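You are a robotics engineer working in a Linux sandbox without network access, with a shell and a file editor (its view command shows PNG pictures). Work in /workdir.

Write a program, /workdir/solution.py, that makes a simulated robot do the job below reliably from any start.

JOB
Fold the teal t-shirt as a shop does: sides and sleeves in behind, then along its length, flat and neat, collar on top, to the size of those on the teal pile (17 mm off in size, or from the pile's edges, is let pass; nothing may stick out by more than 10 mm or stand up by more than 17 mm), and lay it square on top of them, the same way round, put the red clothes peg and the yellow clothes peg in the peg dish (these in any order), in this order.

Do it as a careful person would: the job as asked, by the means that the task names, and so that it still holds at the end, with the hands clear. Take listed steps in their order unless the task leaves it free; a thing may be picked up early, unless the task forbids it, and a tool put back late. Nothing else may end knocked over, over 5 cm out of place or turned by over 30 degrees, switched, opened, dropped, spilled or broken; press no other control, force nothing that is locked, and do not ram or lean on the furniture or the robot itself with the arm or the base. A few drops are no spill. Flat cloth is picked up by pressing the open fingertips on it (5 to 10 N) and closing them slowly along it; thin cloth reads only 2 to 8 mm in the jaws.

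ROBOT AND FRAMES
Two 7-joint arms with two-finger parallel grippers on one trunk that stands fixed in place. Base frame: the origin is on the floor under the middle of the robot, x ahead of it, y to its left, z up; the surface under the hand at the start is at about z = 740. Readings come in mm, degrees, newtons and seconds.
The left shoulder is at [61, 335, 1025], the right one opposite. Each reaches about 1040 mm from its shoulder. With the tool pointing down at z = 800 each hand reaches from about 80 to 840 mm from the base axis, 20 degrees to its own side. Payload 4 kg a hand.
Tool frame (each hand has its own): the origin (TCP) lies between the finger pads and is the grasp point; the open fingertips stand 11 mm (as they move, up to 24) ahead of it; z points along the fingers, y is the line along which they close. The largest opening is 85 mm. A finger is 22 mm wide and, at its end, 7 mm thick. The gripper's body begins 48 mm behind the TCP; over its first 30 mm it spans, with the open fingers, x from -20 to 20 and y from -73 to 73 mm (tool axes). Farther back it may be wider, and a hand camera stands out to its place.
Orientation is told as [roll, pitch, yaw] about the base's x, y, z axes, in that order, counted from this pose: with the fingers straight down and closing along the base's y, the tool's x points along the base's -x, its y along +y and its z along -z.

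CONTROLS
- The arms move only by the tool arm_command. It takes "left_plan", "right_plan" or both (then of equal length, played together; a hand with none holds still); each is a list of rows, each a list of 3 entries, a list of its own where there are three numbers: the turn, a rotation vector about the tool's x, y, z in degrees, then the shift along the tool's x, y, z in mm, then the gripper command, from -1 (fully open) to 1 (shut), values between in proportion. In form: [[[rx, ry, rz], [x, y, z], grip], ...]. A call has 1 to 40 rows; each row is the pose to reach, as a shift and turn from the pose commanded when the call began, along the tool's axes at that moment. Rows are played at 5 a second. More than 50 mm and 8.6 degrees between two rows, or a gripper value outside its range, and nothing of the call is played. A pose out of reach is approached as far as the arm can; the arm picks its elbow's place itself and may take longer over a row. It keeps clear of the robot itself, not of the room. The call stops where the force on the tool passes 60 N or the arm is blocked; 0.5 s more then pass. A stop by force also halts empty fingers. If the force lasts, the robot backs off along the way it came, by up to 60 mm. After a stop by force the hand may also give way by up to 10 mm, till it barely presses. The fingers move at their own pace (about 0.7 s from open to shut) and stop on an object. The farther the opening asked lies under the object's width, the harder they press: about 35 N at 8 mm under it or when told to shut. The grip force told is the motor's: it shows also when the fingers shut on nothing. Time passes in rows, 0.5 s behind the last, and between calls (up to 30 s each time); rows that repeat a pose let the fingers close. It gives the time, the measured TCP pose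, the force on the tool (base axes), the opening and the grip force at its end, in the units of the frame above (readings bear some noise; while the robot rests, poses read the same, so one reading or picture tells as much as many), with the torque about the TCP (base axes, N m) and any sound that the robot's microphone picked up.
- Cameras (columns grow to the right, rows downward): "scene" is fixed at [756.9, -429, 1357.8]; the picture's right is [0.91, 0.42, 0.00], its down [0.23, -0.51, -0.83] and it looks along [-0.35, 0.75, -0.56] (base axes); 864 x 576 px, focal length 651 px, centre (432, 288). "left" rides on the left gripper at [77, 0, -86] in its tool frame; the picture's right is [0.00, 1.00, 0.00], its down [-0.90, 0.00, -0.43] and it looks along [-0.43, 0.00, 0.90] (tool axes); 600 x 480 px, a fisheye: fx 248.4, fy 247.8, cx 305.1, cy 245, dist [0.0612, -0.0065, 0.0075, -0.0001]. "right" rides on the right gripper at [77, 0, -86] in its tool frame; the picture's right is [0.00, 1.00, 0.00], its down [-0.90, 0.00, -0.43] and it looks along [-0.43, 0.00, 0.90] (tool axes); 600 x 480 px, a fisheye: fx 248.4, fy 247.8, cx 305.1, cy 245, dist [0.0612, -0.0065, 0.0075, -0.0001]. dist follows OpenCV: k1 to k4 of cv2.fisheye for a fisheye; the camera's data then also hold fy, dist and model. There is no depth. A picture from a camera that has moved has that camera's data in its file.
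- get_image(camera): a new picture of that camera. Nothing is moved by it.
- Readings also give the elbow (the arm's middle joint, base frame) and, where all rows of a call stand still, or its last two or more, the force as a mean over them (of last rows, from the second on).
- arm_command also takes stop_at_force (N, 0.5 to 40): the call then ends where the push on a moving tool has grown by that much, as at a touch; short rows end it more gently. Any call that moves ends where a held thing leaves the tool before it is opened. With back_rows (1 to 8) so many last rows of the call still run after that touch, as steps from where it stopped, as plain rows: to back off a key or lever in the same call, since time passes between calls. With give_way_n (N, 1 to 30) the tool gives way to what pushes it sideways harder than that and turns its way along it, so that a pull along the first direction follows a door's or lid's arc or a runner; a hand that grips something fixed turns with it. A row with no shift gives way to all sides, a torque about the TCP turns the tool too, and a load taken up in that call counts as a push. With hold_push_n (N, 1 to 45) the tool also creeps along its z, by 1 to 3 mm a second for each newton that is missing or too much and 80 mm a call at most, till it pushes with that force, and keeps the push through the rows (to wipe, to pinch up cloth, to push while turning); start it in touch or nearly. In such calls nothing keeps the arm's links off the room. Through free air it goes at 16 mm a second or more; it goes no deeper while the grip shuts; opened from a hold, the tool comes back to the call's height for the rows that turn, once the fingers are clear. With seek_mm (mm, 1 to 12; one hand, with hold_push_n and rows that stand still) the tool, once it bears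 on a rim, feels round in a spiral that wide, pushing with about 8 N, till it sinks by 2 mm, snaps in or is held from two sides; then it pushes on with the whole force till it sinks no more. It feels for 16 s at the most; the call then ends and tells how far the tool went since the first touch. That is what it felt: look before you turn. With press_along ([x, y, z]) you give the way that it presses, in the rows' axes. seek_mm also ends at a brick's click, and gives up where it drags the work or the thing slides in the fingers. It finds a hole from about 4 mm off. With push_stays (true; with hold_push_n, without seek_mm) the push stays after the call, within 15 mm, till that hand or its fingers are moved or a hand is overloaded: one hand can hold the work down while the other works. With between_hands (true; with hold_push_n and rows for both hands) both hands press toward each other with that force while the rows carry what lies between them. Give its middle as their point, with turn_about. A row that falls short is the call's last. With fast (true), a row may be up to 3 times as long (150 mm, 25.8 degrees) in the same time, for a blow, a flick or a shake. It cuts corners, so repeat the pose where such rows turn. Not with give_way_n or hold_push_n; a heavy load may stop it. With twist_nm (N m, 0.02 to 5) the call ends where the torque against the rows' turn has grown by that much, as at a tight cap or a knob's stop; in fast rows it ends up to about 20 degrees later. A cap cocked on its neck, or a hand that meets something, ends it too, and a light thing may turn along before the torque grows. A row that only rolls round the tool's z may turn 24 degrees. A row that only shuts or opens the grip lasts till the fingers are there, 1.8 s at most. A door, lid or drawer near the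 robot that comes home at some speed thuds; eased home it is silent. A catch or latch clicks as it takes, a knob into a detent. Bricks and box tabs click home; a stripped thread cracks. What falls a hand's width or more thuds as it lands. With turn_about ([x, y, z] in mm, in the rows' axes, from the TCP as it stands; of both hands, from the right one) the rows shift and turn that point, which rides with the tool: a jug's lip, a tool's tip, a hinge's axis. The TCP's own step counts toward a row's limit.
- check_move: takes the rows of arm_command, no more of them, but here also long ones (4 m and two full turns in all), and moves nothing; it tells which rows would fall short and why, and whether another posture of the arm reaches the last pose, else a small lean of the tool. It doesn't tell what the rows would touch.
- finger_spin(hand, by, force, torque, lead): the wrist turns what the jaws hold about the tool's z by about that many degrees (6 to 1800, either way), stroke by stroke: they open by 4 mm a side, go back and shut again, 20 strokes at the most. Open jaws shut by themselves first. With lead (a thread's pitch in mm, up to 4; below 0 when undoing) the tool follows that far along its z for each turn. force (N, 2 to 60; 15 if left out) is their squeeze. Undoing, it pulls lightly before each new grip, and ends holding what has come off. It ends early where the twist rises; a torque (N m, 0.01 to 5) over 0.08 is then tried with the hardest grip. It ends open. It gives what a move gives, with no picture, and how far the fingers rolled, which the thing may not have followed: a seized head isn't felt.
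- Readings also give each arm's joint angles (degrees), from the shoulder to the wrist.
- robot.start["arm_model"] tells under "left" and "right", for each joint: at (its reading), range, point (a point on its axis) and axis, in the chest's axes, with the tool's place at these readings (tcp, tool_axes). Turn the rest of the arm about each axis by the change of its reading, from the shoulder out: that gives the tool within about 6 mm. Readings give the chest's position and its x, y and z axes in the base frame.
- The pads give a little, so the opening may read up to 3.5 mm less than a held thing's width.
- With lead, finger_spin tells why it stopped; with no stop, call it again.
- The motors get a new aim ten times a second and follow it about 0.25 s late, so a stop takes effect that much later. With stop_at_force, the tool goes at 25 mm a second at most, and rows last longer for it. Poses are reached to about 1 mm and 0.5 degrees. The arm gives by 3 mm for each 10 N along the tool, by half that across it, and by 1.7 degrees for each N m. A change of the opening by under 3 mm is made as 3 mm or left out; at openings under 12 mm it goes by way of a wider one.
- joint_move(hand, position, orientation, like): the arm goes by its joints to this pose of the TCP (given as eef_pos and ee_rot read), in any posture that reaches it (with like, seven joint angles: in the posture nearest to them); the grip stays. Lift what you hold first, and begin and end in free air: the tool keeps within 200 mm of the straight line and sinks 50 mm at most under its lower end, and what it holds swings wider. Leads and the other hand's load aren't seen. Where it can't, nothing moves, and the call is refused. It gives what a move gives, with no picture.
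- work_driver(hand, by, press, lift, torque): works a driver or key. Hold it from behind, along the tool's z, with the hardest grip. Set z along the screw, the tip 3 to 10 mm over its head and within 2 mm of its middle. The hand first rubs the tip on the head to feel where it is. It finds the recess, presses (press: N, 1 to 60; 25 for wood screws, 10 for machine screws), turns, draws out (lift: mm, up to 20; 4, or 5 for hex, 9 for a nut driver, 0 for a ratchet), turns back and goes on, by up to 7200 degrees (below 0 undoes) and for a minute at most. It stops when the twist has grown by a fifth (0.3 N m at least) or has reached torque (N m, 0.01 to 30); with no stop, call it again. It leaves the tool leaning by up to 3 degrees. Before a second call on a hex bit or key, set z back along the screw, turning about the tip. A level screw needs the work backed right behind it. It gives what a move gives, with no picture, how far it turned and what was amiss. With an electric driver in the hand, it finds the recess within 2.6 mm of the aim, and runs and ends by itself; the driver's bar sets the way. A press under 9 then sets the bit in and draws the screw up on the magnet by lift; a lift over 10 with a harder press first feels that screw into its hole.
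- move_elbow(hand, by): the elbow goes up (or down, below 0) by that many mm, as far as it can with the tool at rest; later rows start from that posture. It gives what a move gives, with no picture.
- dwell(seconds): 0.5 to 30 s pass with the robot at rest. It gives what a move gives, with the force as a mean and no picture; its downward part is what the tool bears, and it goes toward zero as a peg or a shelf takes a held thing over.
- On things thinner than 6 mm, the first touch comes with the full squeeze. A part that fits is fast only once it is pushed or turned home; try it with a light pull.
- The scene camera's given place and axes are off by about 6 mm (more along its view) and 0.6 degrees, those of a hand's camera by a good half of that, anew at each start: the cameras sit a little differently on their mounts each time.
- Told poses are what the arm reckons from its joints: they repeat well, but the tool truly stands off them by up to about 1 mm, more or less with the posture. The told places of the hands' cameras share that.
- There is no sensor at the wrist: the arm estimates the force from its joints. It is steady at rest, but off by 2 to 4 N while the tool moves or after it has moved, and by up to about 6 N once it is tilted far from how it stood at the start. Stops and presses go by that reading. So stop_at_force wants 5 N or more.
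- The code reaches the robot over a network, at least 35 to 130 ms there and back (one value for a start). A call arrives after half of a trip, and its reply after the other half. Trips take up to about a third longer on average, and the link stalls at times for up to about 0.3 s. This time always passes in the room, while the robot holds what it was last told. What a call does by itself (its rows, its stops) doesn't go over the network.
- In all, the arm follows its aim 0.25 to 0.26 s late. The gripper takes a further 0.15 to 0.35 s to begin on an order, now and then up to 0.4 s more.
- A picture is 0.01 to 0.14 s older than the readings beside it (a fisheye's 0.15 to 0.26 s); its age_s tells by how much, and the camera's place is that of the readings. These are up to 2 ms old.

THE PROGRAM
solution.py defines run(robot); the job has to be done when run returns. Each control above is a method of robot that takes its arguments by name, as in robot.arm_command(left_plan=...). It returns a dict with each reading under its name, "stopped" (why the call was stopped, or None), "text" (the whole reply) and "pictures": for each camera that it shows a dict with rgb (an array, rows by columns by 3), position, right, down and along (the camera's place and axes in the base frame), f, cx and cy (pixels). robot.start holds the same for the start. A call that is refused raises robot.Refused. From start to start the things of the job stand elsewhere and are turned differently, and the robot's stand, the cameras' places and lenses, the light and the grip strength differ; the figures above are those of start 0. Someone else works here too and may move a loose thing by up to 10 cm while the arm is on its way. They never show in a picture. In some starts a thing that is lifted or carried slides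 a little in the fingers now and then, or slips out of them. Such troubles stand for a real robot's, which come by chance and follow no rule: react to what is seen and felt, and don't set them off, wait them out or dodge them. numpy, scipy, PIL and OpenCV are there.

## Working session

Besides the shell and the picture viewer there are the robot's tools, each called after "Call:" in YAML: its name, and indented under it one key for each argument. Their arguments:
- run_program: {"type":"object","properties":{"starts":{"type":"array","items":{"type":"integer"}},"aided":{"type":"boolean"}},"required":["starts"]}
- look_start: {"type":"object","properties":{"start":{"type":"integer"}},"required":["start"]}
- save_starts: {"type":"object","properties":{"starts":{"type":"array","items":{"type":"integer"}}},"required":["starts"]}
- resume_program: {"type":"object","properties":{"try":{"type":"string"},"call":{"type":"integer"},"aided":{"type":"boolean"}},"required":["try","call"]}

Start 0 reads:
clock: 0.0
left_eef_pos: [389.5, 491.6, 1104.8]
left_ee_rot: [0.0, 0.1, 0.0]
left_force: [0.0, 0.0, 0.0]
left_wrist_torque: [0.0, 0.0, 0.0]
left_grip_width: 85.2
left_finger_force: 0.1
left_joint angles: [6.8, 7.8, 39.0, 88.7, -4.8, 85.3, -147.7]
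left_elbow: [122.0, 329.1, 1441.0]
right_eef_pos: [375.8, -13.0, 1100.7]
right_ee_rot: [0.0, 0.0, 0.0]
right_force: [0.0, 0.0, 0.0]
right_wrist_torque: [0.0, 0.0, 0.0]
right_grip_width: 85.2
right_finger_force: 0.1
right_joint angles: [45.1, 18.5, 0.3, 73.9, -0.2, 87.6, 135.2]
right_elbow: [158.0, -239.0, 1424.0]
chest position: [-0.0, -0.1, 1024.9]
chest axes: [[1.0, -0.0002, 0.0], [0.0002, 1.0, 0.0], [0.0, 0.0, 1.0]]
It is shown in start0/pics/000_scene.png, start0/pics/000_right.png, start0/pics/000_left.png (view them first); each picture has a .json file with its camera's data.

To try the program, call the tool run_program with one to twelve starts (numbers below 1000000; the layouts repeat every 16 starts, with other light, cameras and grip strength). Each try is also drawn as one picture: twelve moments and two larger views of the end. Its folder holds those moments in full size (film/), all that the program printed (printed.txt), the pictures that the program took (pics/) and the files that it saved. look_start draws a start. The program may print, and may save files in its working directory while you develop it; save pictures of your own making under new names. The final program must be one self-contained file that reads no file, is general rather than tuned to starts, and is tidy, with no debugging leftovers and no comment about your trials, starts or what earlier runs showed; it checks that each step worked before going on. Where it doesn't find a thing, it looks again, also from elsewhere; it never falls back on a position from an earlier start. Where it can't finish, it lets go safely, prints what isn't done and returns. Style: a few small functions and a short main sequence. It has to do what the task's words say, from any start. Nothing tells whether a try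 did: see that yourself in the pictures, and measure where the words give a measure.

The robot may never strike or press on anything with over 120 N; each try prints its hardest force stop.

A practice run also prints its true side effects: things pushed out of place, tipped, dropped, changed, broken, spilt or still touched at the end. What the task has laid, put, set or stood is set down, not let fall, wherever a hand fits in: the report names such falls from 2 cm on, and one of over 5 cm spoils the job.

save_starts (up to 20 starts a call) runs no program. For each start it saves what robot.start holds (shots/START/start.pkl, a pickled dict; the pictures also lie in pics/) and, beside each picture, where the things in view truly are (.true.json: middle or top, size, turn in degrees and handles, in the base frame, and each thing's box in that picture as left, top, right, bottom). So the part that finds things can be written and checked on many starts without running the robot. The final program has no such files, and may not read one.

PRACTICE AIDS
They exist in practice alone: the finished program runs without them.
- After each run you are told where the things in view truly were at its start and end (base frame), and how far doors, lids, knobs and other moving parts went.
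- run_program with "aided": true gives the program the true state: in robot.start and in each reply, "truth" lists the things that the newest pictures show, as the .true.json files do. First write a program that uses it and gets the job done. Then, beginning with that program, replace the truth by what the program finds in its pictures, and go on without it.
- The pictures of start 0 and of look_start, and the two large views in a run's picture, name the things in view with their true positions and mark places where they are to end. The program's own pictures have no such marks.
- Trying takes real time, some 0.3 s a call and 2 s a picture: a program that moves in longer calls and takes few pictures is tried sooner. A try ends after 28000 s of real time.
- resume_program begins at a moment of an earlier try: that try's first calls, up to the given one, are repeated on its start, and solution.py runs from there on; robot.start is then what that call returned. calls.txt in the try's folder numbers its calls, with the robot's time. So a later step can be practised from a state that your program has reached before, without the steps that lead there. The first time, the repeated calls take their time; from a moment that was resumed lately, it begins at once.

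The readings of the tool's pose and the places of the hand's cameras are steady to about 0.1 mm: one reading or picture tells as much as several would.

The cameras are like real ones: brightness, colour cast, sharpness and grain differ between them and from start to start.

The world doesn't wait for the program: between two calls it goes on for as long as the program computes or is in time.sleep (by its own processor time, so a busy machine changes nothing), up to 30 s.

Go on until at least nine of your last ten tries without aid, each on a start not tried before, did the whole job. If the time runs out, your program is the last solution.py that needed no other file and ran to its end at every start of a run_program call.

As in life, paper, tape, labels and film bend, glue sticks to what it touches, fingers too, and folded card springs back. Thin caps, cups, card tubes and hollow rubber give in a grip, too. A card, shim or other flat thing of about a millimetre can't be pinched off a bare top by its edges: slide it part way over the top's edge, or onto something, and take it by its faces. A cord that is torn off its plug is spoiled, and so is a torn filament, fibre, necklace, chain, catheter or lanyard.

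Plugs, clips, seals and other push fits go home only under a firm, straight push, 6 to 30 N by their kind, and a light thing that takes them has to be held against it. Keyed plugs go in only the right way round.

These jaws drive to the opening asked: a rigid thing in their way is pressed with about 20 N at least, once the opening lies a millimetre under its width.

```bash
cd /workdir; ls -laR . | head -50; cat start0/pics/*.json; nproc; free -g; python3 -c "import cv2, scipy, numpy; print(cv2.__version__, scipy.__version__, numpy.__version__)"
```

```text
.:
total 16
drwxr-xr-x  4 agent agent 4096 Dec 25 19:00 .
drwxr-xr-x 22 root  root  4096 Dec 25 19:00 ..
drwxr-xr-x  2 agent agent 4096 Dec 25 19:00 pics
drwxr-xr-x  3 agent agent 4096 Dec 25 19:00 start0

./pics:
total 8
drwxr-xr-x 2 agent agent 4096 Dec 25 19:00 .
drwxr-xr-x 4 agent agent 4096 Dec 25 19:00 ..

./start0:
total 12
drwxr-xr-x 3 agent agent 4096 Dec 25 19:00 .
drwxr-xr-x 4 agent agent 4096 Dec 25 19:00 ..
drwxr-xr-x 2 agent agent 4096 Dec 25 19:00 pics

./start0/pics:
total 1364
drwxr-xr-x 2 agent agent   4096 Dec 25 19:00 .
drwxr-xr-x 3 agent agent   4096 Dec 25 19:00 ..
-rw-r--r-- 1 agent agent    270 Jan  1  1970 000_left.json
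-rw-r--r-- 1 agent agent 364520 Jan  1  1970 000_left.png
-rw-r--r-- 1 agent agent    270 Jan  1  1970 000_right.json
-rw-r--r-- 1 agent agent 354410 Jan  1  1970 000_right.png
-rw-r--r-- 1 agent agent    195 Jan  1  1970 000_scene.json
-rw-r--r-- 1 agent agent 654075 Jan  1  1970 000_scene.png
{"position": [313.7, 491.3, 1191.0], "right": [0.0002, 1.0, 0.0008], "down": [0.9044, -0.0005, 0.4267], "along": [0.4267, 0.0005, -0.9044], "f": 248.4, "cx": 305.1, "cy": 245.0, "fy": 247.8, "dist": [0.0612, -0.0065, 0.0075, -0.0001], "model": "fisheye", "age_s": 0.202}{"position": [298.7, -13.0, 1188.0], "right": [0.001, 1.0, 0.0004], "down": [0.9039, -0.0011, 0.4278], "along": [0.4278, -0.0001, -0.9039], "f": 248.4, "cx": 305.1, "cy": 245.0, "fy": 247.8, "dist": [0.0612, -0.0065, 0.0075, -0.0001], "model": "fisheye", "age_s": 0.176}{"position": [756.9, -429.0, 1357.8], "right": [0.9094, 0.4159, 0.0], "down": [0.2321, -0.5075, -0.8298], "along": [-0.3451, 0.7547, -0.558], "f": 651.1, "cx": 432.0, "cy": 288.0, "age_s": 0.109}2
               total        used        free      shared  buff/cache   available
Mem:               3           0           3           0           0           3
Swap:              0           0           0
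4.12.0 1.16.1 2.3.5
```

View /workdir/start0/pics/000_scene.png

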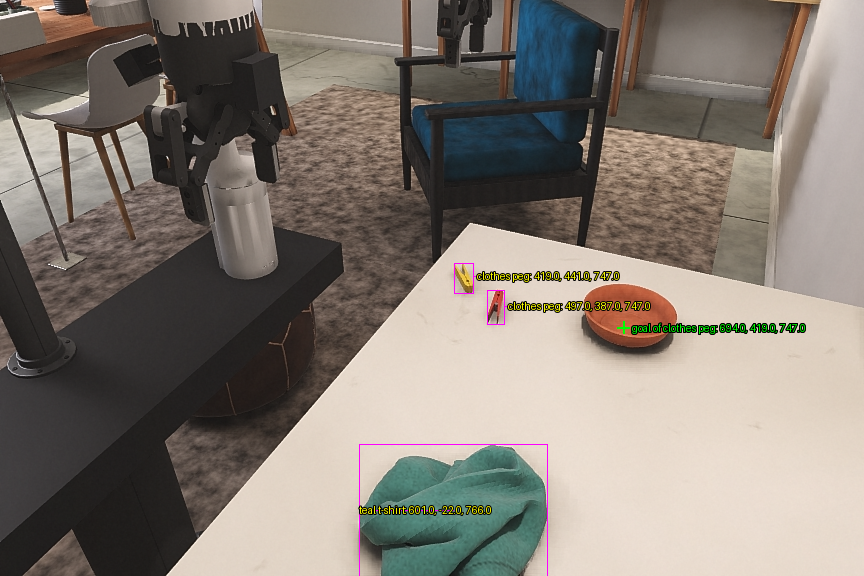

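View /workdir/start0/pics/000_right.png

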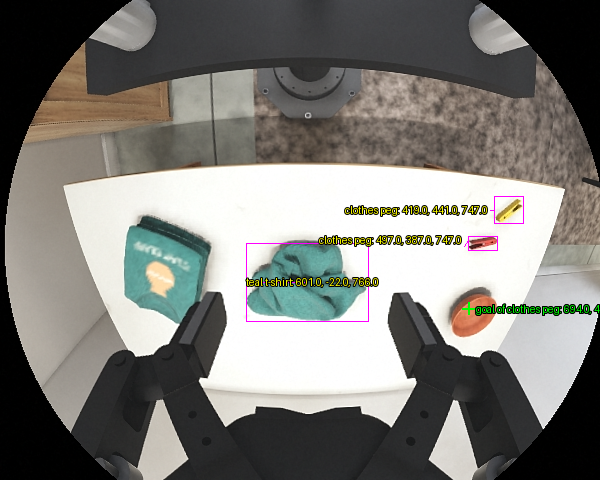

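View /workdir/start0/pics/000_left.png

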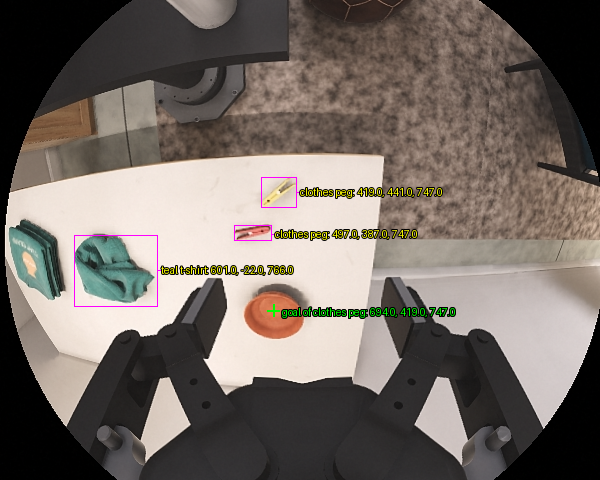

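Call:
save_starts:
  starts: [0,1,2,3,4,5,6,7,8,9,10,11,12,13,14,15]

```text
shots/0: start.pkl, pics/000_scene.true.json, pics/000_right.true.json, pics/000_left.true.json
shots/1: start.pkl, pics/000_scene.true.json, pics/000_right.true.json, pics/000_left.true.json
shots/2: start.pkl, pics/000_scene.true.json, pics/000_right.true.json, pics/000_left.true.json
shots/3: start.pkl, pics/000_scene.true.json, pics/000_right.true.json, pics/000_left.true.json
shots/4: start.pkl, pics/000_scene.true.json, pics/000_right.true.json, pics/000_left.true.json
shots/5: start.pkl, pics/000_scene.true.json, pics/000_right.true.json, pics/000_left.true.json
shots/6: start.pkl, pics/000_scene.true.json, pics/000_right.true.json, pics/000_left.true.json
shots/7: start.pkl, pics/000_scene.true.json, pics/000_right.true.json, pics/000_left.true.json
shots/8: start.pkl, pics/000_scene.true.json, pics/000_right.true.json, pics/000_left.true.json
shots/9: start.pkl, pics/000_scene.true.json, pics/000_right.true.json, pics/000_left.true.json
shots/10: start.pkl, pics/000_scene.true.json, pics/000_right.true.json, pics/000_left.true.json
shots/11: start.pkl, pics/000_scene.true.json, pics/000_right.true.json, pics/000_left.true.json
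shots/12: start.pkl, pics/000_scene.true.json, pics/000_right.true.json, pics/000_left.true.json
shots/13: start.pkl, pics/000_scene.true.json, pics/000_right.true.json, pics/000_left.true.json
shots/14: start.pkl, pics/000_scene.true.json, pics/000_right.true.json, pics/000_left.true.json
shots/15: start.pkl, pics/000_scene.true.json, pics/000_right.true.json, pics/000_left.true.json
```

Call:
look_start:
  start: 1

```text
clock: 0.0
left_eef_pos: [523.1, 145.4, 1006.3]
left_ee_rot: [0.0, 0.1, 0.0]
left_force: [0.0, 0.0, 0.0]
left_wrist_torque: [0.0, 0.0, 0.0]
left_grip_width: 85.1
left_finger_force: 0.0
left_joint angles: [0.2, 32.4, -37.1, 76.4, 19.3, 77.5, 142.9]
left_elbow: [282.0, 336.0, 1382.2]
right_eef_pos: [475.6, -263.2, 1026.4]
right_ee_rot: [0.0, 0.0, 0.0]
right_force: [0.0, 0.0, 0.0]
right_wrist_torque: [0.0, 0.0, 0.0]
right_grip_width: 85.1
right_finger_force: 0.0
right_joint angles: [-34.5, 32.9, -71.6, 89.0, 31.5, 81.0, 140.7]
right_elbow: [238.0, -465.1, 1381.2]
chest position: [-0.0, -0.2, 1024.8]
chest axes: [[1.0, -0.0002, 0.0], [0.0002, 1.0, 0.0], [0.0, 0.0, 1.0]]
pictures: runs/002_start1/pics/000_scene.png, runs/002_start1/pics/000_right.png, runs/002_start1/pics/000_left.png
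```

```bash
cd /workdir; cat shots/0/pics/000_right.true.json; echo; cat shots/1/pics/000_right.true.json; echo; python3 -c "
import pickle
s=pickle.load(open('shots/0/start.pkl','rb'))
for k,v in s.items():
    if k=='pictures':
        for c,p in v.items(): print(c,{a:(b if a!='rgb' else b.shape) for a,b in p.items()})
    else: print(k,repr(v))
"
python3 -c "
import cv2,numpy as np
for cam in ['right','left','scene']:
    ims=[cv2.resize(cv2.imread(f'shots/{i}/pics/000_{cam}.png'),(500,400) if cam!='scene' else (500,333),interpolation=cv2.INTER_AREA) for i in range(16)]
    cv2.imwrite(f'pics/all_{cam}.png',np.vstack([np.hstack(ims[r*4:r*4+4]) for r in range(4)]))
"; pip list 2>/dev/null
```

```text
{"time_s": 0.0, "things": [{"name": "teal t-shirt", "centre": [601.0, -22.0, 766.0], "corners": [[672.0, 68.0, 748.0], [510.0, 52.0, 746.0], [514.0, -72.0, 771.0], [659.0, -142.0, 747.0]], "top_z": 813.0, "own_corners": [[615.0, -34.0, 741.0], [604.0, 31.0, 741.0], [597.0, 73.0, 745.0], [636.0, -114.0, 741.0]], "lies_open": 0.24, "neck": [642.0, 86.0, 741.0], "box": [246, 243, 368, 321]}, {"name": "clothes peg", "centre": [497.0, 387.0, 747.0], "size": [72.0, 17.0, 15.0], "yaw": -79.0, "tilt": 0, "foot_top_z": [740.0, 755.0], "box": [468, 236, 497, 250]}, {"name": "dish", "top": [694.0, 419.0, 747.0], "size": [68.0, 68.0], "yaw": -52.0}, {"name": "clothes peg", "centre": [419.0, 441.0, 747.0], "size": [72.0, 17.0, 15.0], "yaw": 128.0, "tilt": 0, "foot_top_z": [740.0, 755.0], "box": [494, 196, 523, 223]}]}
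{"time_s": 0.0, "things": [{"name": "teal t-shirt", "centre": [646.0, -252.0, 766.0], "corners": [[773.0, -295.0, 747.0], [632.0, -138.0, 748.0], [530.0, -265.0, 746.0], [621.0, -349.0, 771.0]], "top_z": 813.0, "own_corners": [[665.0, -251.0, 741.0], [611.0, -212.0, 741.0], [576.0, -188.0, 745.0], [736.0, -292.0, 741.0]], "lies_open": 0.24, "neck": [599.0, -147.0, 741.0], "box": [253, 220, 376, 335]}, {"name": "clothes peg", "centre": [550.0, -60.0, 747.0], "size": [72.0, 17.0, 15.0], "yaw": -25.0, "tilt": 0, "foot_top_z": [740.0, 755.0], "box": [407, 213, 438, 254]}, {"name": "dish", "top": [741.0, 118.0, 747.0], "size": [68.0, 68.0], "yaw": -108.0}, {"name": "clothes peg", "centre": [525.0, 164.0, 747.0], "size": [72.0, 17.0, 15.0], "yaw": -98.0, "tilt": 0, "foot_top_z": [740.0, 755.0], "box": [504, 216, 533, 230]}, {"name": "peg dish", "centre": [741.0, 118.0, 761.0], "size": [136.0, 133.0, 42.0], "yaw": -108.0, "tilt": 0, "foot_top_z": [740.0, 782.0], "box": [448, 291, 505, 345]}, {"name": "folded teal t-shirt", "centre": [616.0, -579.0, 792.0], "size": [189.0, 229.0, 21.0], "yaw": -71.0, "tilt": 0, "foot_top_z": [782.0, 802.0], "box": [79, 208, 192, 329]}, {"name": "folded teal t-shirt", "centre": [620.0, -574.0, 771.0], "size": [189.0, 229.0, 21.0], "yaw": -70.0, "tilt": 0, "foot_top_z": [758.0, 783.0], "box": [113, 202, 199, 303]}, {"name": "folded teal t-shirt", "centre": [617.0, -580.0, 750.0], "size": [189.0, 229.0, 21.0], "yaw": -73.0, "tilt": 0, "foot_top_z": [738.0, 762.0], "box": [93, 198, 197, 292]}]}
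stopped None
text 'clock: 0.0\nleft_eef_pos: [389.5, 491.6, 1104.8]\nleft_ee_rot: [0.0, 0.1, 0.0]\nleft_force: [0.0, 0.0, 0.0]\nleft_wrist_torque: [0.0, 0.0, 0.0]\nleft_grip_width: 85.2\nleft_finger_force: 0.1\nleft_joint angles: [6.8, 7.8, 39.0, 88.7, -4.8, 85.3, -147.7]\nleft_elbow: [122.0, 329.1, 1441.0]\nright_eef_pos: [375.8, -13.0, 1100.7]\nright_ee_rot: [0.0, 0.0, 0.0]\nright_force: [0.0, 0.0, 0.0]\nright_wrist_torque: [0.0, 0.0, 0.0]\nright_grip_width: 85.2\nright_finger_force: 0.1\nright_joint angles: [45.1, 18.5, 0.3, 73.9, -0.2, 87.6, 135.2]\nright_elbow: [158.0, -239.0, 1424.0]\nchest position: [-0.0, -0.1, 1024.9]\nchest axes: [[1.0, -0.0002, 0.0], [0.0002, 1.0, 0.0], [0.0, 0.0, 1.0]]'
clock 0.0
left_eef_pos [389.5, 491.6, 1104.8]
left_ee_rot [0.0, 0.1, 0.0]
left_force [0.0, 0.0, 0.0]
left_wrist_torque [0.0, 0.0, 0.0]
left_grip_width 85.2
left_finger_force 0.1
left_joint angles [6.8, 7.8, 39.0, 88.7, -4.8, 85.3, -147.7]
left_elbow [122.0, 329.1, 1441.0]
right_eef_pos [375.8, -13.0, 1100.7]
right_ee_rot [0.0, 0.0, 0.0]
right_force [0.0, 0.0, 0.0]
right_wrist_torque [0.0, 0.0, 0.0]
right_grip_width 85.2
right_finger_force 0.1
right_joint angles [45.1, 18.5, 0.3, 73.9, -0.2, 87.6, 135.2]
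right_elbow [158.0, -239.0, 1424.0]
chest position [-0.0, -0.1, 1024.9]
chest axes [[1.0, -0.0002, 0.0], [0.0002, 1.0, 0.0], [0.0, 0.0, 1.0]]
scene {'position': array([ 756.9, -429. , 1357.8]), 'right': array([0.9094, 0.4159, 0.    ]), 'down': array([ 0.2321, -0.5075, -0.8298]), 'along': array([-0.3451,  0.7547, -0.558 ]), 'f': 651.1, 'cx': 432.0, 'cy': 288.0, 'age_s': 0.109, 'rgb': (576, 864, 3)}
right {'position': array([ 298.7,  -13. , 1188. ]), 'right': array([1.e-03, 1.e+00, 4.e-04]), 'down': array([ 0.9039, -0.0011,  0.4278]), 'along': array([ 4.278e-01, -1.000e-04, -9.039e-01]), 'f': 248.4, 'cx': 305.1, 'cy': 245.0, 'fy': 247.8, 'dist': array([ 0.0612, -0.0065,  0.0075, -0.0001]), 'model': 'fisheye', 'age_s': 0.176, 'rgb': (480, 600, 3)}
left {'position': array([ 313.7,  491.3, 1191. ]), 'right': array([2.e-04, 1.e+00, 8.e-04]), 'down': array([ 9.044e-01, -5.000e-04,  4.267e-01]), 'along': array([ 4.267e-01,  5.000e-04, -9.044e-01]), 'f': 248.4, 'cx': 305.1, 'cy': 245.0, 'fy': 247.8, 'dist': array([ 0.0612, -0.0065,  0.0075, -0.0001]), 'model': 'fisheye', 'age_s': 0.202, 'rgb': (480, 600, 3)}
arm_model {'left': {'at': [6.77, 7.82, 38.99, 88.69, -4.85, 85.28, -147.67], 'range': [[-175.0, 175.0], [-126.0, 126.0], [-175.0, 175.0], [2.0, 145.0], [-175.0, 175.0], [-117.0, 117.0], [-175.0, 175.0]], 'point': [[60.0, 330.0, -128.4], [60.6, 335.3, 0.0], [89.8, 338.3, 208.4], [121.6, 329.5, 416.3], [300.4, 435.3, 398.4], [389.7, 491.7, 389.6], [389.5, 491.7, 222.1]], 'axis': [[0.0, 0.0, -1.0], [0.118, 0.993, 0.0], [0.1352, -0.0161, 0.9907], [-0.5273, 0.8453, 0.0857], [0.8417, 0.5335, -0.0832], [-0.5353, 0.8447, 0.0015], [-0.0016, 0.0008, -1.0]], 'slides': [False, False, False, False, False, False, False], 'tcp': [389.3, 491.8, 80.1], 'tool_axes': [[-1.0, -0.0006, 0.0016], [-0.0006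, 1.0, 0.0008], [-0.0016, 0.0008, -1.0]]}, 'right': {'at': [45.13, 18.51, 0.32, 73.94, -0.15, 87.57, 135.16], 'range': [[-175.0, 175.0], [-126.0, 126.0], [-175.0, 175.0], [2.0, 145.0], [-175.0, 175.0], [-117.0, 117.0], [-175.0, 175.0]], 'point': [[60.0, -330.0, -128.4], [63.8, -333.8, 0.0], [115.4, -291.0, 199.5], [158.1, -239.1, 399.0], [301.3, -87.8, 390.1], [376.2, -13.1, 385.6], [375.9, -12.9, 218.1]], 'axis': [[0.0, 0.0, 1.0], [-0.7087, 0.7055, 0.0], [-0.2239, -0.225, -0.9483], [-0.705, 0.7092, -0.0018], [-0.7086, -0.7043, 0.0427], [-0.7049, 0.7093, 0.0009], [0.0008, -0.0005, 1.0]], 'slides': [False, False, False, False, False, False, False], 'tcp': [375.8, -12.8, 76.1], 'tool_axes': [[-1.0, 0.0003, 0.0008], [0.0003, 1.0, 0.0005], [-0.0008, 0.0005, -1.0]]}}
```

View /workdir/pics/all_right.png

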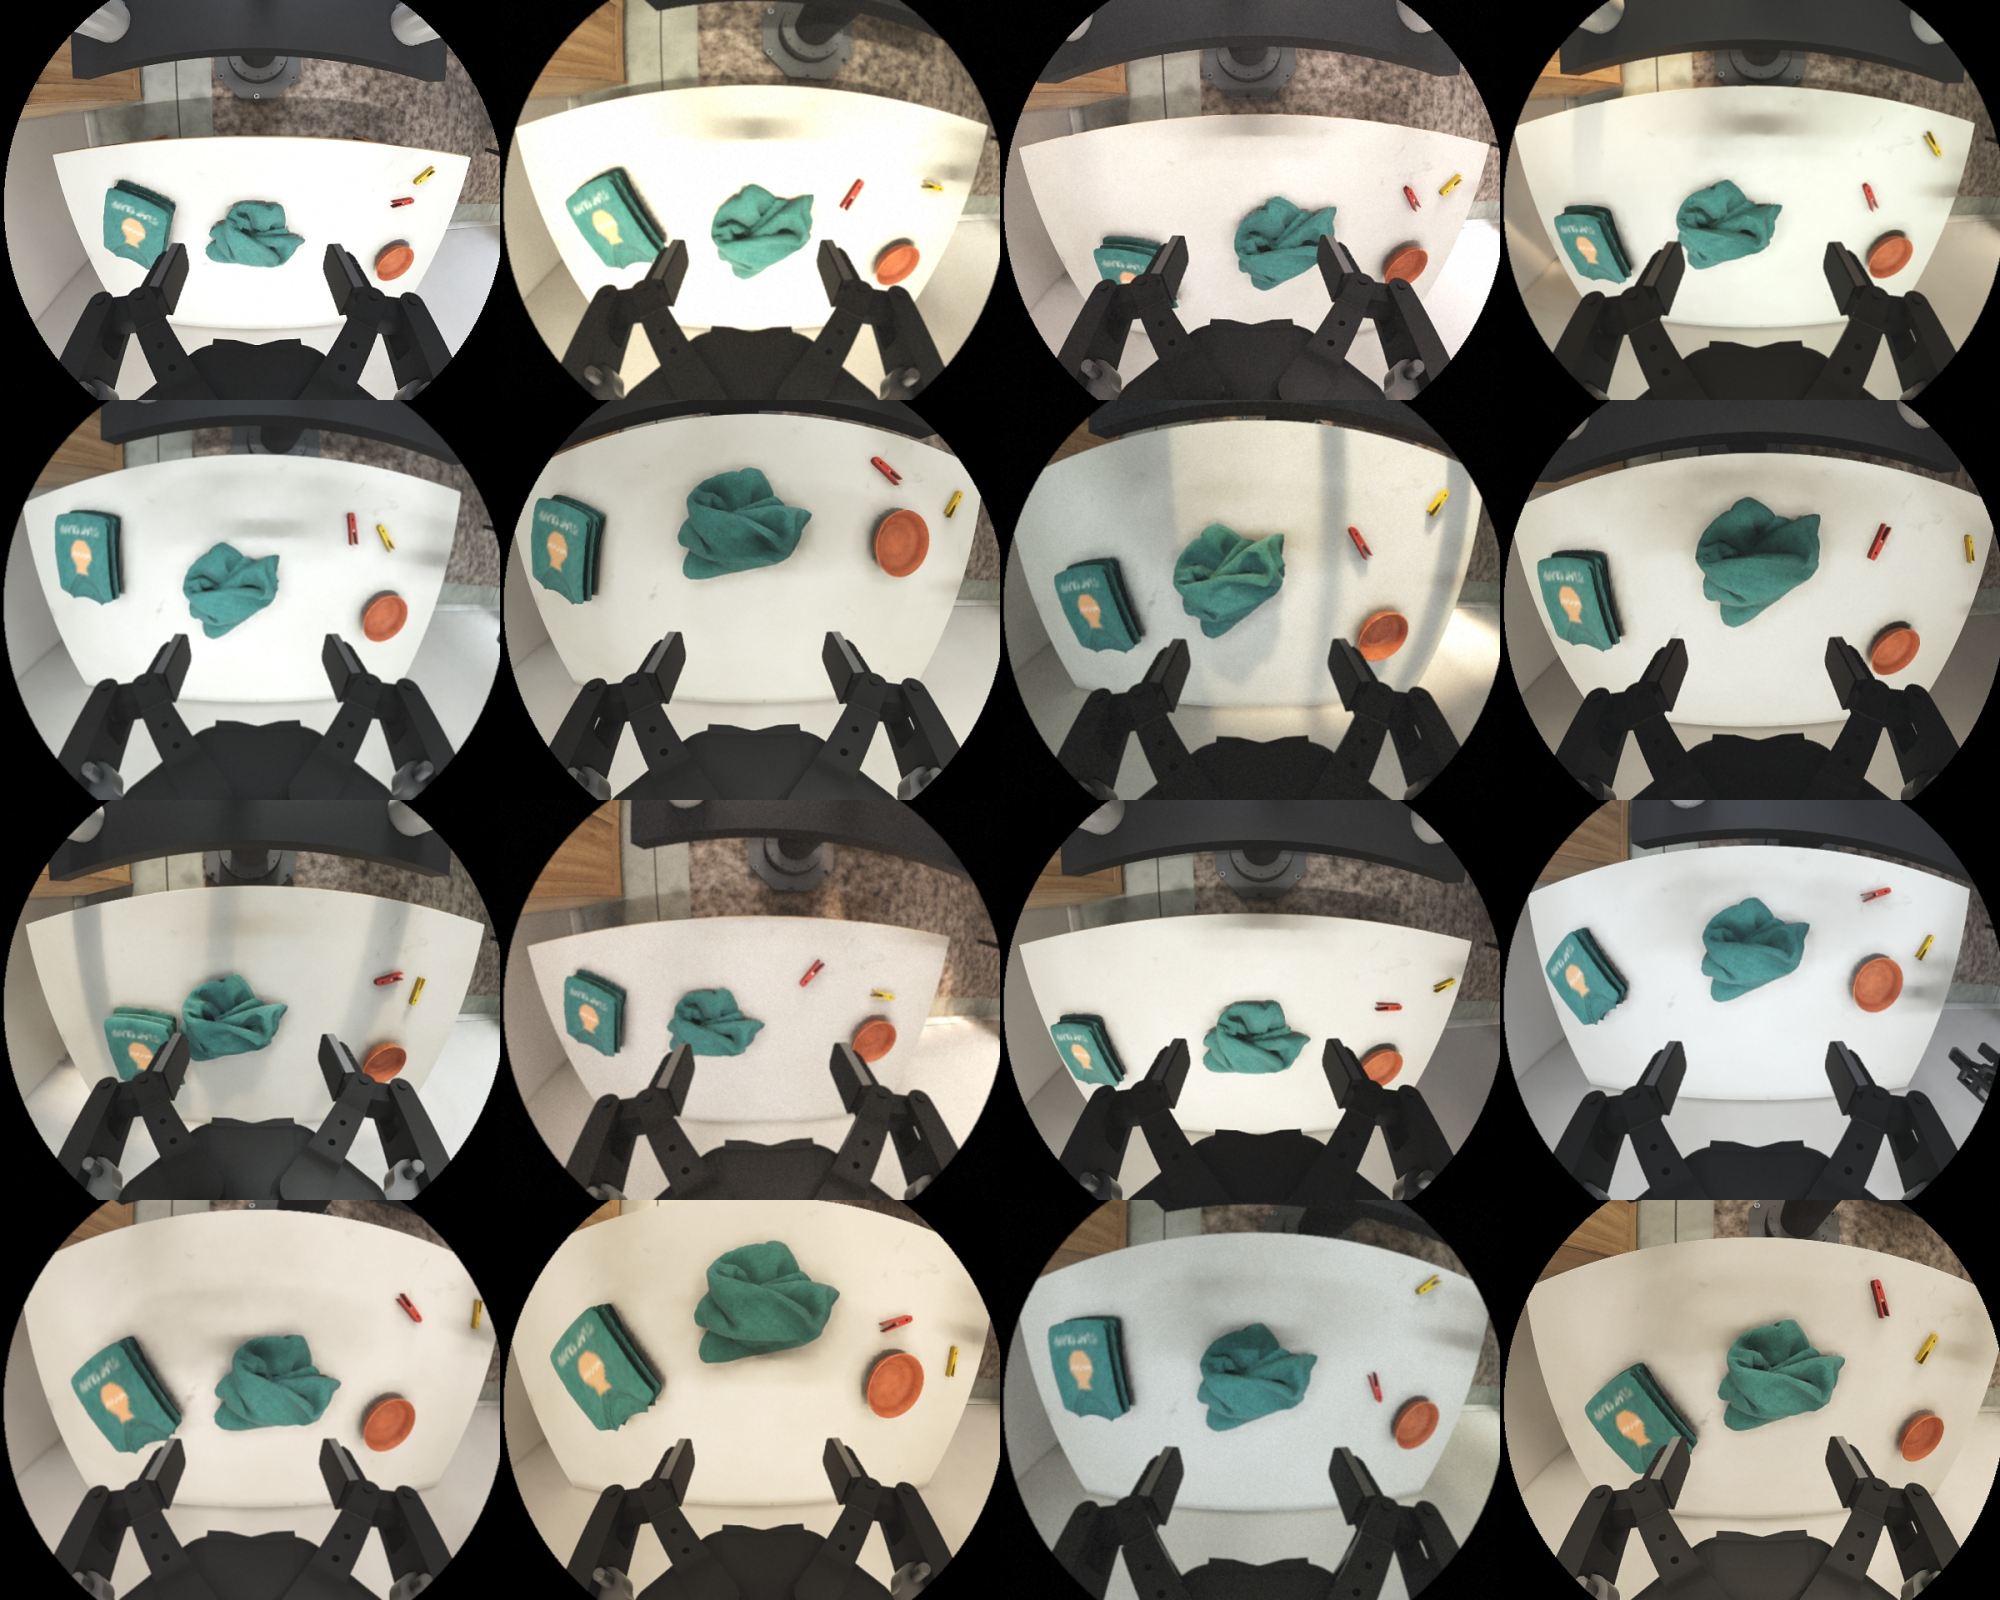

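View /workdir/pics/all_scene.png

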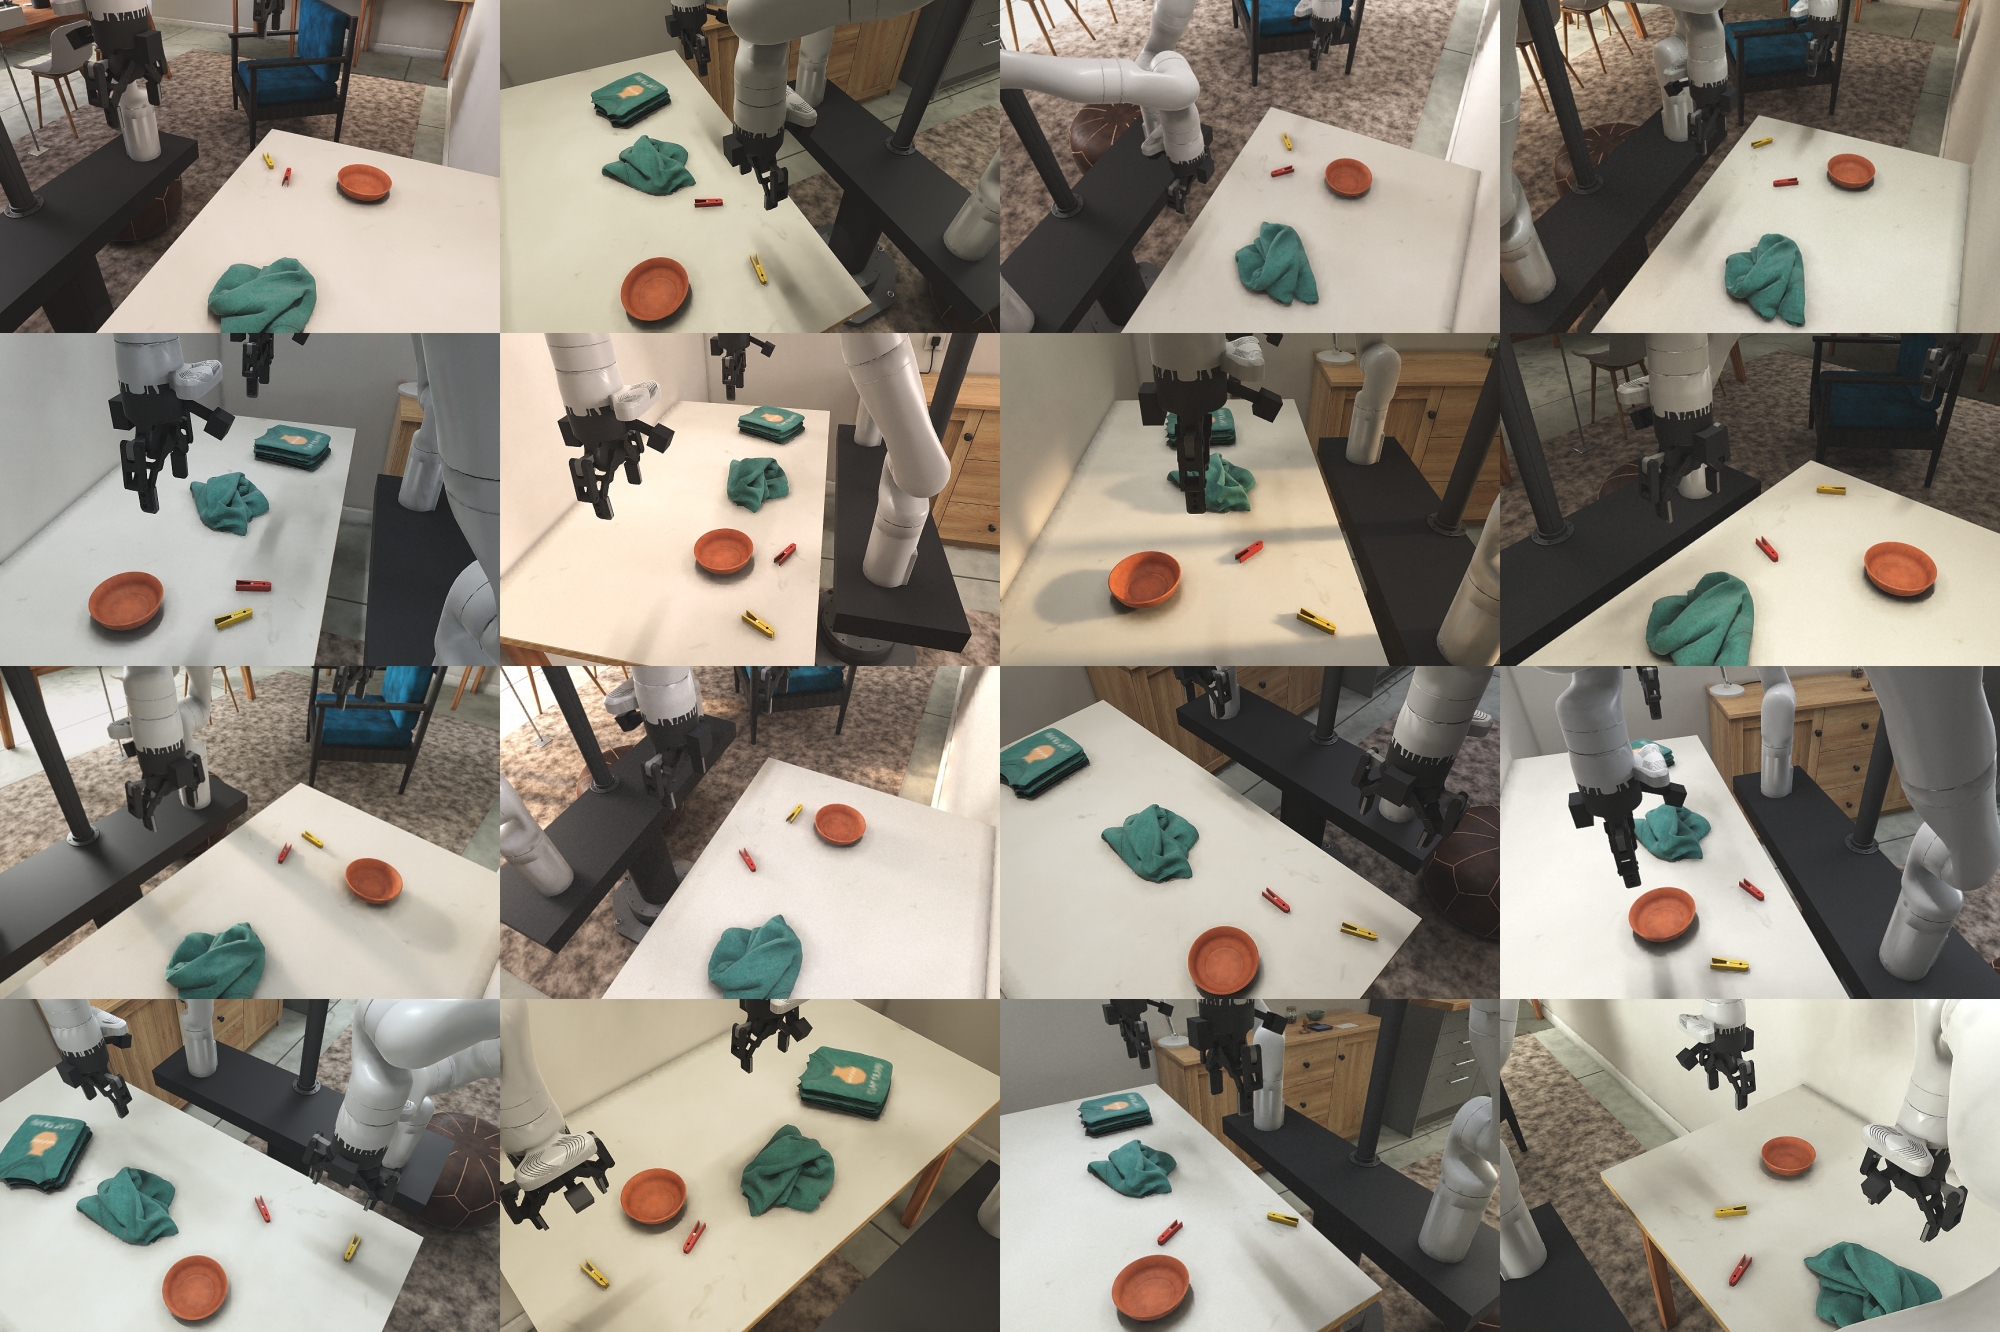

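```bash
cd /workdir; python3 -c "
import json,pickle,numpy as np
for i in range(16):
    th={}
    for c in ['scene','right','left']:
        for t in json.load(open(f'shots/{i}/pics/000_{c}.true.json'))['things']:
            th[(t['name'],tuple(t.get('centre',t.get('top'))))]=t
    s=pickle.load(open(f'shots/{i}/start.pkl','rb'))
    print(i,s['left_eef_pos'],s['right_eef_pos'],s['scene']['position'] if 'scene' in s else s['pictures']['scene']['position'], s['chest position'])
    for k,t in sorted(th.items()):
        if t['name']=='dish': continue
        if t['name']=='teal t-shirt':
            n=np.array(t['neck'])-t['centre']
            print('   ',t['name'],t['centre'],t['top_z'],t['lies_open'],'neck',np.hypot(*n[:2]).round(),np.degrees(np.arctan2(n[1],n[0])).round())
        else: print('   ',t['name'],t['centre'],t['size'],t['yaw'],t['foot_top_z'])
print(list(s.keys()))
"; ls -R runs | head -30
```

```text
0 [389.5, 491.6, 1104.8] [375.8, -13.0, 1100.7] [ 756.9 -429.  1357.8] [-0.0, -0.1, 1024.9]
    clothes peg [419.0, 441.0, 747.0] [72.0, 17.0, 15.0] 128.0 [740.0, 755.0]
    clothes peg [497.0, 387.0, 747.0] [72.0, 17.0, 15.0] -79.0 [740.0, 755.0]
    teal t-shirt [601.0, -22.0, 766.0] 813.0 0.24 neck 116.0 69.0
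1 [523.1, 145.4, 1006.3] [475.6, -263.2, 1026.4] [ 727.7  500.9 1467.5] [-0.0, -0.2, 1024.8]
    clothes peg [525.0, 164.0, 747.0] [72.0, 17.0, 15.0] -98.0 [740.0, 755.0]
    clothes peg [550.0, -60.0, 747.0] [72.0, 17.0, 15.0] -25.0 [740.0, 755.0]
    folded teal t-shirt [616.0, -579.0, 792.0] [189.0, 229.0, 21.0] -71.0 [782.0, 802.0]
    folded teal t-shirt [617.0, -580.0, 750.0] [189.0, 229.0, 21.0] -73.0 [738.0, 762.0]
    folded teal t-shirt [620.0, -574.0, 771.0] [189.0, 229.0, 21.0] -70.0 [758.0, 783.0]
    peg dish [741.0, 118.0, 761.0] [136.0, 133.0, 42.0] -108.0 [740.0, 782.0]
    teal t-shirt [646.0, -252.0, 766.0] 813.0 0.24 neck 115.0 114.0
2 [464.8, 591.9, 1022.6] [375.9, 18.9, 1013.0] [ 761.3 -481.7 1804.3] [0.0, 0.1, 1024.9]
    clothes peg [417.0, 499.0, 747.0] [72.0, 17.0, 15.0] 130.0 [740.0, 755.0]
    clothes peg [453.0, 376.0, 747.0] [72.0, 17.0, 15.0] 45.0 [740.0, 755.0]
    peg dish [643.0, 417.0, 761.0] [136.0, 133.0, 42.0] -53.0 [740.0, 782.0]
    teal t-shirt [566.0, 77.0, 766.0] 813.0 0.24 neck 115.0 114.0
3 [470.9, 413.8, 1032.7] [375.2, -33.1, 1051.9] [ 767.9 -736.4 1620.8] [-0.1, 0.0, 1024.9]
    clothes peg [328.0, 382.0, 747.0] [72.0, 17.0, 15.0] -129.0 [740.0, 755.0]
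    clothes peg [462.0, 229.0, 747.0] [72.0, 17.0, 15.0] 34.0 [740.0, 755.0]
    peg dish [624.0, 329.0, 761.0] [136.0, 133.0, 42.0] -124.0 [740.0, 782.0]
    teal t-shirt [543.0, -102.0, 766.0] 813.0 0.24 neck 115.0 97.0
4 [475.3, 263.2, 1065.0] [446.5, -109.0, 1095.0] [ 233.9  682.9 1348.2] [-0.1, -0.1, 1024.8]
    clothes peg [395.0, 103.0, 747.0] [72.0, 17.0, 15.0] 13.0 [740.0, 755.0]
    clothes peg [408.0, 193.0, 747.0] [72.0, 17.0, 15.0] 41.0 [740.0, 755.0]
    peg dish [608.0, 227.0, 761.0] [136.0, 133.0, 42.0] -107.0 [740.0, 782.0]
    teal t-shirt [549.0, -172.0, 766.0] 813.0 0.24 neck 115.0 111.0
5 [520.6, 542.8, 1042.6] [454.1, 67.9, 1045.1] [ 235.2  949.8 1361.6] [-0.0, 0.1, 1024.9]
    clothes peg [282.0, 321.0, 747.0] [72.0, 17.0, 15.0] 61.0 [740.0, 755.0]
    clothes peg [311.0, 523.0, 747.0] [72.0, 17.0, 15.0] -28.0 [740.0, 755.0]
    peg dish [422.0, 362.0, 761.0] [136.0, 133.0, 42.0] -57.0 [740.0, 782.0]
    teal t-shirt [416.0, 34.0, 766.0] 813.0 0.24 neck 115.0 87.0
6 [496.1, 310.0, 1079.9] [443.6, -121.7, 1043.7] [ 454.3  731.8 1359. ] [-0.1, 0.1, 1024.9]
    clothes peg [306.0, 269.0, 747.0] [72.0, 17.0, 15.0] -36.0 [740.0, 755.0]
    clothes peg [417.0, 79.0, 747.0] [72.0, 17.0, 15.0] 40.0 [740.0, 755.0]
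    peg dish [623.0, 174.0, 761.0] [136.0, 133.0, 42.0] -119.0 [740.0, 782.0]
    teal t-shirt [503.0, -181.0, 766.0] 813.0 0.24 neck 115.0 115.0
7 [500.8, 597.7, 1040.5] [375.6, 23.2, 1018.3] [ 773.5 -331.6 1393.9] [0.1, 0.1, 1024.8]
    clothes peg [329.0, 536.0, 747.0] [72.0, 17.0, 15.0] 33.0 [740.0, 755.0]
    clothes peg [343.0, 257.0, 747.0] [72.0, 17.0, 15.0] 159.0 [740.0, 755.0]
    peg dish [588.0, 356.0, 761.0] [136.0, 133.0, 42.0] -92.0 [740.0, 782.0]
    teal t-shirt [392.0, 24.0, 766.0] 813.0 0.24 neck 115.0 113.0
8 [421.3, 545.8, 1105.1] [375.5, 22.8, 1046.6] [ 820.6 -275.3 1463.4] [0.0, -0.2, 1024.8]
    clothes peg [421.0, 323.0, 747.0] [72.0, 17.0, 15.0] 107.0 [740.0, 755.0]
    clothes peg [449.0, 419.0, 747.0] [72.0, 17.0, 15.0] 172.0 [740.0, 755.0]
    folded teal t-shirt [612.0, -251.0, 792.0] [189.0, 229.0, 21.0] -95.0 [782.0, 802.0]
    teal t-shirt [532.0, -43.0, 766.0] 813.0 0.24 neck 115.0 90.0
9 [433.8, 151.8, 1076.2] [417.6, -191.6, 1101.2] [ 707.  -533.3 1510.6] [-0.1, -0.1, 1025.0]
    clothes peg [472.0, -68.0, 747.0] [72.0, 17.0, 15.0] 143.0 [740.0, 755.0]
    clothes peg [524.0, 135.0, 747.0] [72.0, 17.0, 15.0] -99.0 [740.0, 755.0]
    peg dish [652.0, 130.0, 761.0] [136.0, 133.0, 42.0] -69.0 [740.0, 782.0]
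    teal t-shirt [614.0, -313.0, 766.0] 813.0 0.24 neck 115.0 77.0
10 [436.1, 450.5, 1094.4] [374.6, -31.3, 1047.7] [ 842.6  569.4 1529.1] [0.1, 0.1, 1024.8]
    clothes peg [424.0, 460.0, 747.0] [72.0, 17.0, 15.0] -66.0 [740.0, 755.0]
    clothes peg [487.0, 287.0, 747.0] [72.0, 17.0, 15.0] -90.0 [740.0, 755.0]
    peg dish [666.0, 310.0, 761.0] [136.0, 133.0, 42.0] -88.0 [740.0, 782.0]
    teal t-shirt [579.0, -41.0, 766.0] 813.0 0.24 neck 114.0 76.0
11 [515.6, 172.3, 1002.5] [415.0, -196.7, 1101.4] [ 486.4  627.8 1384.6] [-0.0, -0.0, 1024.8]
    clothes peg [279.0, 66.0, 747.0] [72.0, 17.0, 15.0] -66.0 [740.0, 755.0]
    clothes peg [384.0, 235.0, 747.0] [72.0, 17.0, 15.0] -26.0 [740.0, 755.0]
    peg dish [484.0, 90.0, 761.0] [136.0, 133.0, 42.0] -106.0 [740.0, 782.0]
    teal t-shirt [425.0, -211.0, 766.0] 813.0 0.24 neck 115.0 101.0
12 [447.2, 309.4, 1043.9] [514.4, -176.8, 1030.9] [ 816.8  374.9 1572.1] [0.1, 0.1, 1024.9]
    clothes peg [373.0, 359.0, 747.0] [72.0, 17.0, 15.0] -178.0 [740.0, 755.0]
    clothes peg [403.0, 134.0, 747.0] [72.0, 17.0, 15.0] -125.0 [740.0, 755.0]
    folded teal t-shirt [595.0, -442.0, 792.0] [189.0, 229.0, 21.0] -66.0 [782.0, 802.0]
    folded teal t-shirt [596.0, -446.0, 750.0] [189.0, 229.0, 21.0] -68.0 [738.0, 762.0]
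    folded teal t-shirt [598.0, -440.0, 771.0] [189.0, 229.0, 21.0] -65.0 [758.0, 783.0]
    peg dish [653.0, 126.0, 761.0] [136.0, 133.0, 42.0] -107.0 [740.0, 782.0]
    teal t-shirt [581.0, -142.0, 766.0] 813.0 0.24 neck 115.0 79.0
13 [471.6, 337.2, 1021.3] [534.4, -98.7, 1013.3] [  32.3  388.3 1553.3] [-0.1, -0.0, 1024.8]
    clothes peg [454.0, 168.0, 747.0] [72.0, 17.0, 15.0] -66.0 [740.0, 755.0]
    clothes peg [517.0, 357.0, 747.0] [72.0, 17.0, 15.0] 8.0 [740.0, 755.0]
    folded teal t-shirt [547.0, -396.0, 792.0] [189.0, 229.0, 21.0] -63.0 [782.0, 802.0]
    folded teal t-shirt [548.0, -402.0, 750.0] [189.0, 229.0, 21.0] -64.0 [738.0, 762.0]
    folded teal t-shirt [549.0, -394.0, 771.0] [189.0, 229.0, 21.0] -62.0 [758.0, 783.0]
    peg dish [575.0, 176.0, 761.0] [136.0, 133.0, 42.0] -102.0 [740.0, 782.0]
    teal t-shirt [448.0, -93.0, 766.0] 813.0 0.24 neck 114.0 87.0
14 [444.1, 119.3, 1095.0] [469.3, -274.1, 1054.0] [ 697.2  591.5 1325.6] [0.1, -0.0, 1024.7]
    clothes peg [300.0, 86.0, 747.0] [72.0, 17.0, 15.0] 128.0 [740.0, 755.0]
    clothes peg [537.0, -11.0, 747.0] [72.0, 17.0, 15.0] -150.0 [740.0, 755.0]
    folded teal t-shirt [488.0, -633.0, 792.0] [189.0, 229.0, 21.0] -94.0 [782.0, 802.0]
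    peg dish [623.0, 127.0, 761.0] [136.0, 133.0, 42.0] -55.0 [740.0, 782.0]
    teal t-shirt [531.0, -285.0, 766.0] 813.0 0.24 neck 115.0 97.0
15 [500.6, 211.5, 1028.1] [506.4, -197.7, 1025.9] [  59.6 -415.3 1501.2] [-0.0, 0.1, 1024.7]
    clothes peg [390.0, 31.0, 747.0] [72.0, 17.0, 15.0] 24.0 [740.0, 755.0]
    clothes peg [472.0, 171.0, 747.0] [72.0, 17.0, 15.0] -28.0 [740.0, 755.0]
    folded teal t-shirt [646.0, -447.0, 750.0] [189.0, 229.0, 21.0] -64.0 [738.0, 762.0]
    folded teal t-shirt [646.0, -441.0, 792.0] [189.0, 229.0, 21.0] -62.0 [782.0, 802.0]
    folded teal t-shirt [648.0, -438.0, 771.0] [189.0, 229.0, 21.0] -61.0 [758.0, 783.0]
    peg dish [688.0, 220.0, 761.0] [136.0, 133.0, 42.0] -59.0 [740.0, 782.0]
    teal t-shirt [557.0, -162.0, 766.0] 813.0 0.24 neck 115.0 92.0
['stopped', 'text', 'clock', 'left_eef_pos', 'left_ee_rot', 'left_force', 'left_wrist_torque', 'left_grip_width', 'left_finger_force', 'left_joint angles', 'left_elbow', 'right_eef_pos', 'right_ee_rot', 'right_force', 'right_wrist_torque', 'right_grip_width', 'right_finger_force', 'right_joint angles', 'right_elbow', 'chest position', 'chest axes', 'pictures', 'arm_model']
runs:
002_start1

runs/002_start1:
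pics

runs/002_start1/pics:
000_left.json
000_left.png
000_right.json
000_right.png
000_scene.json
000_scene.png
```

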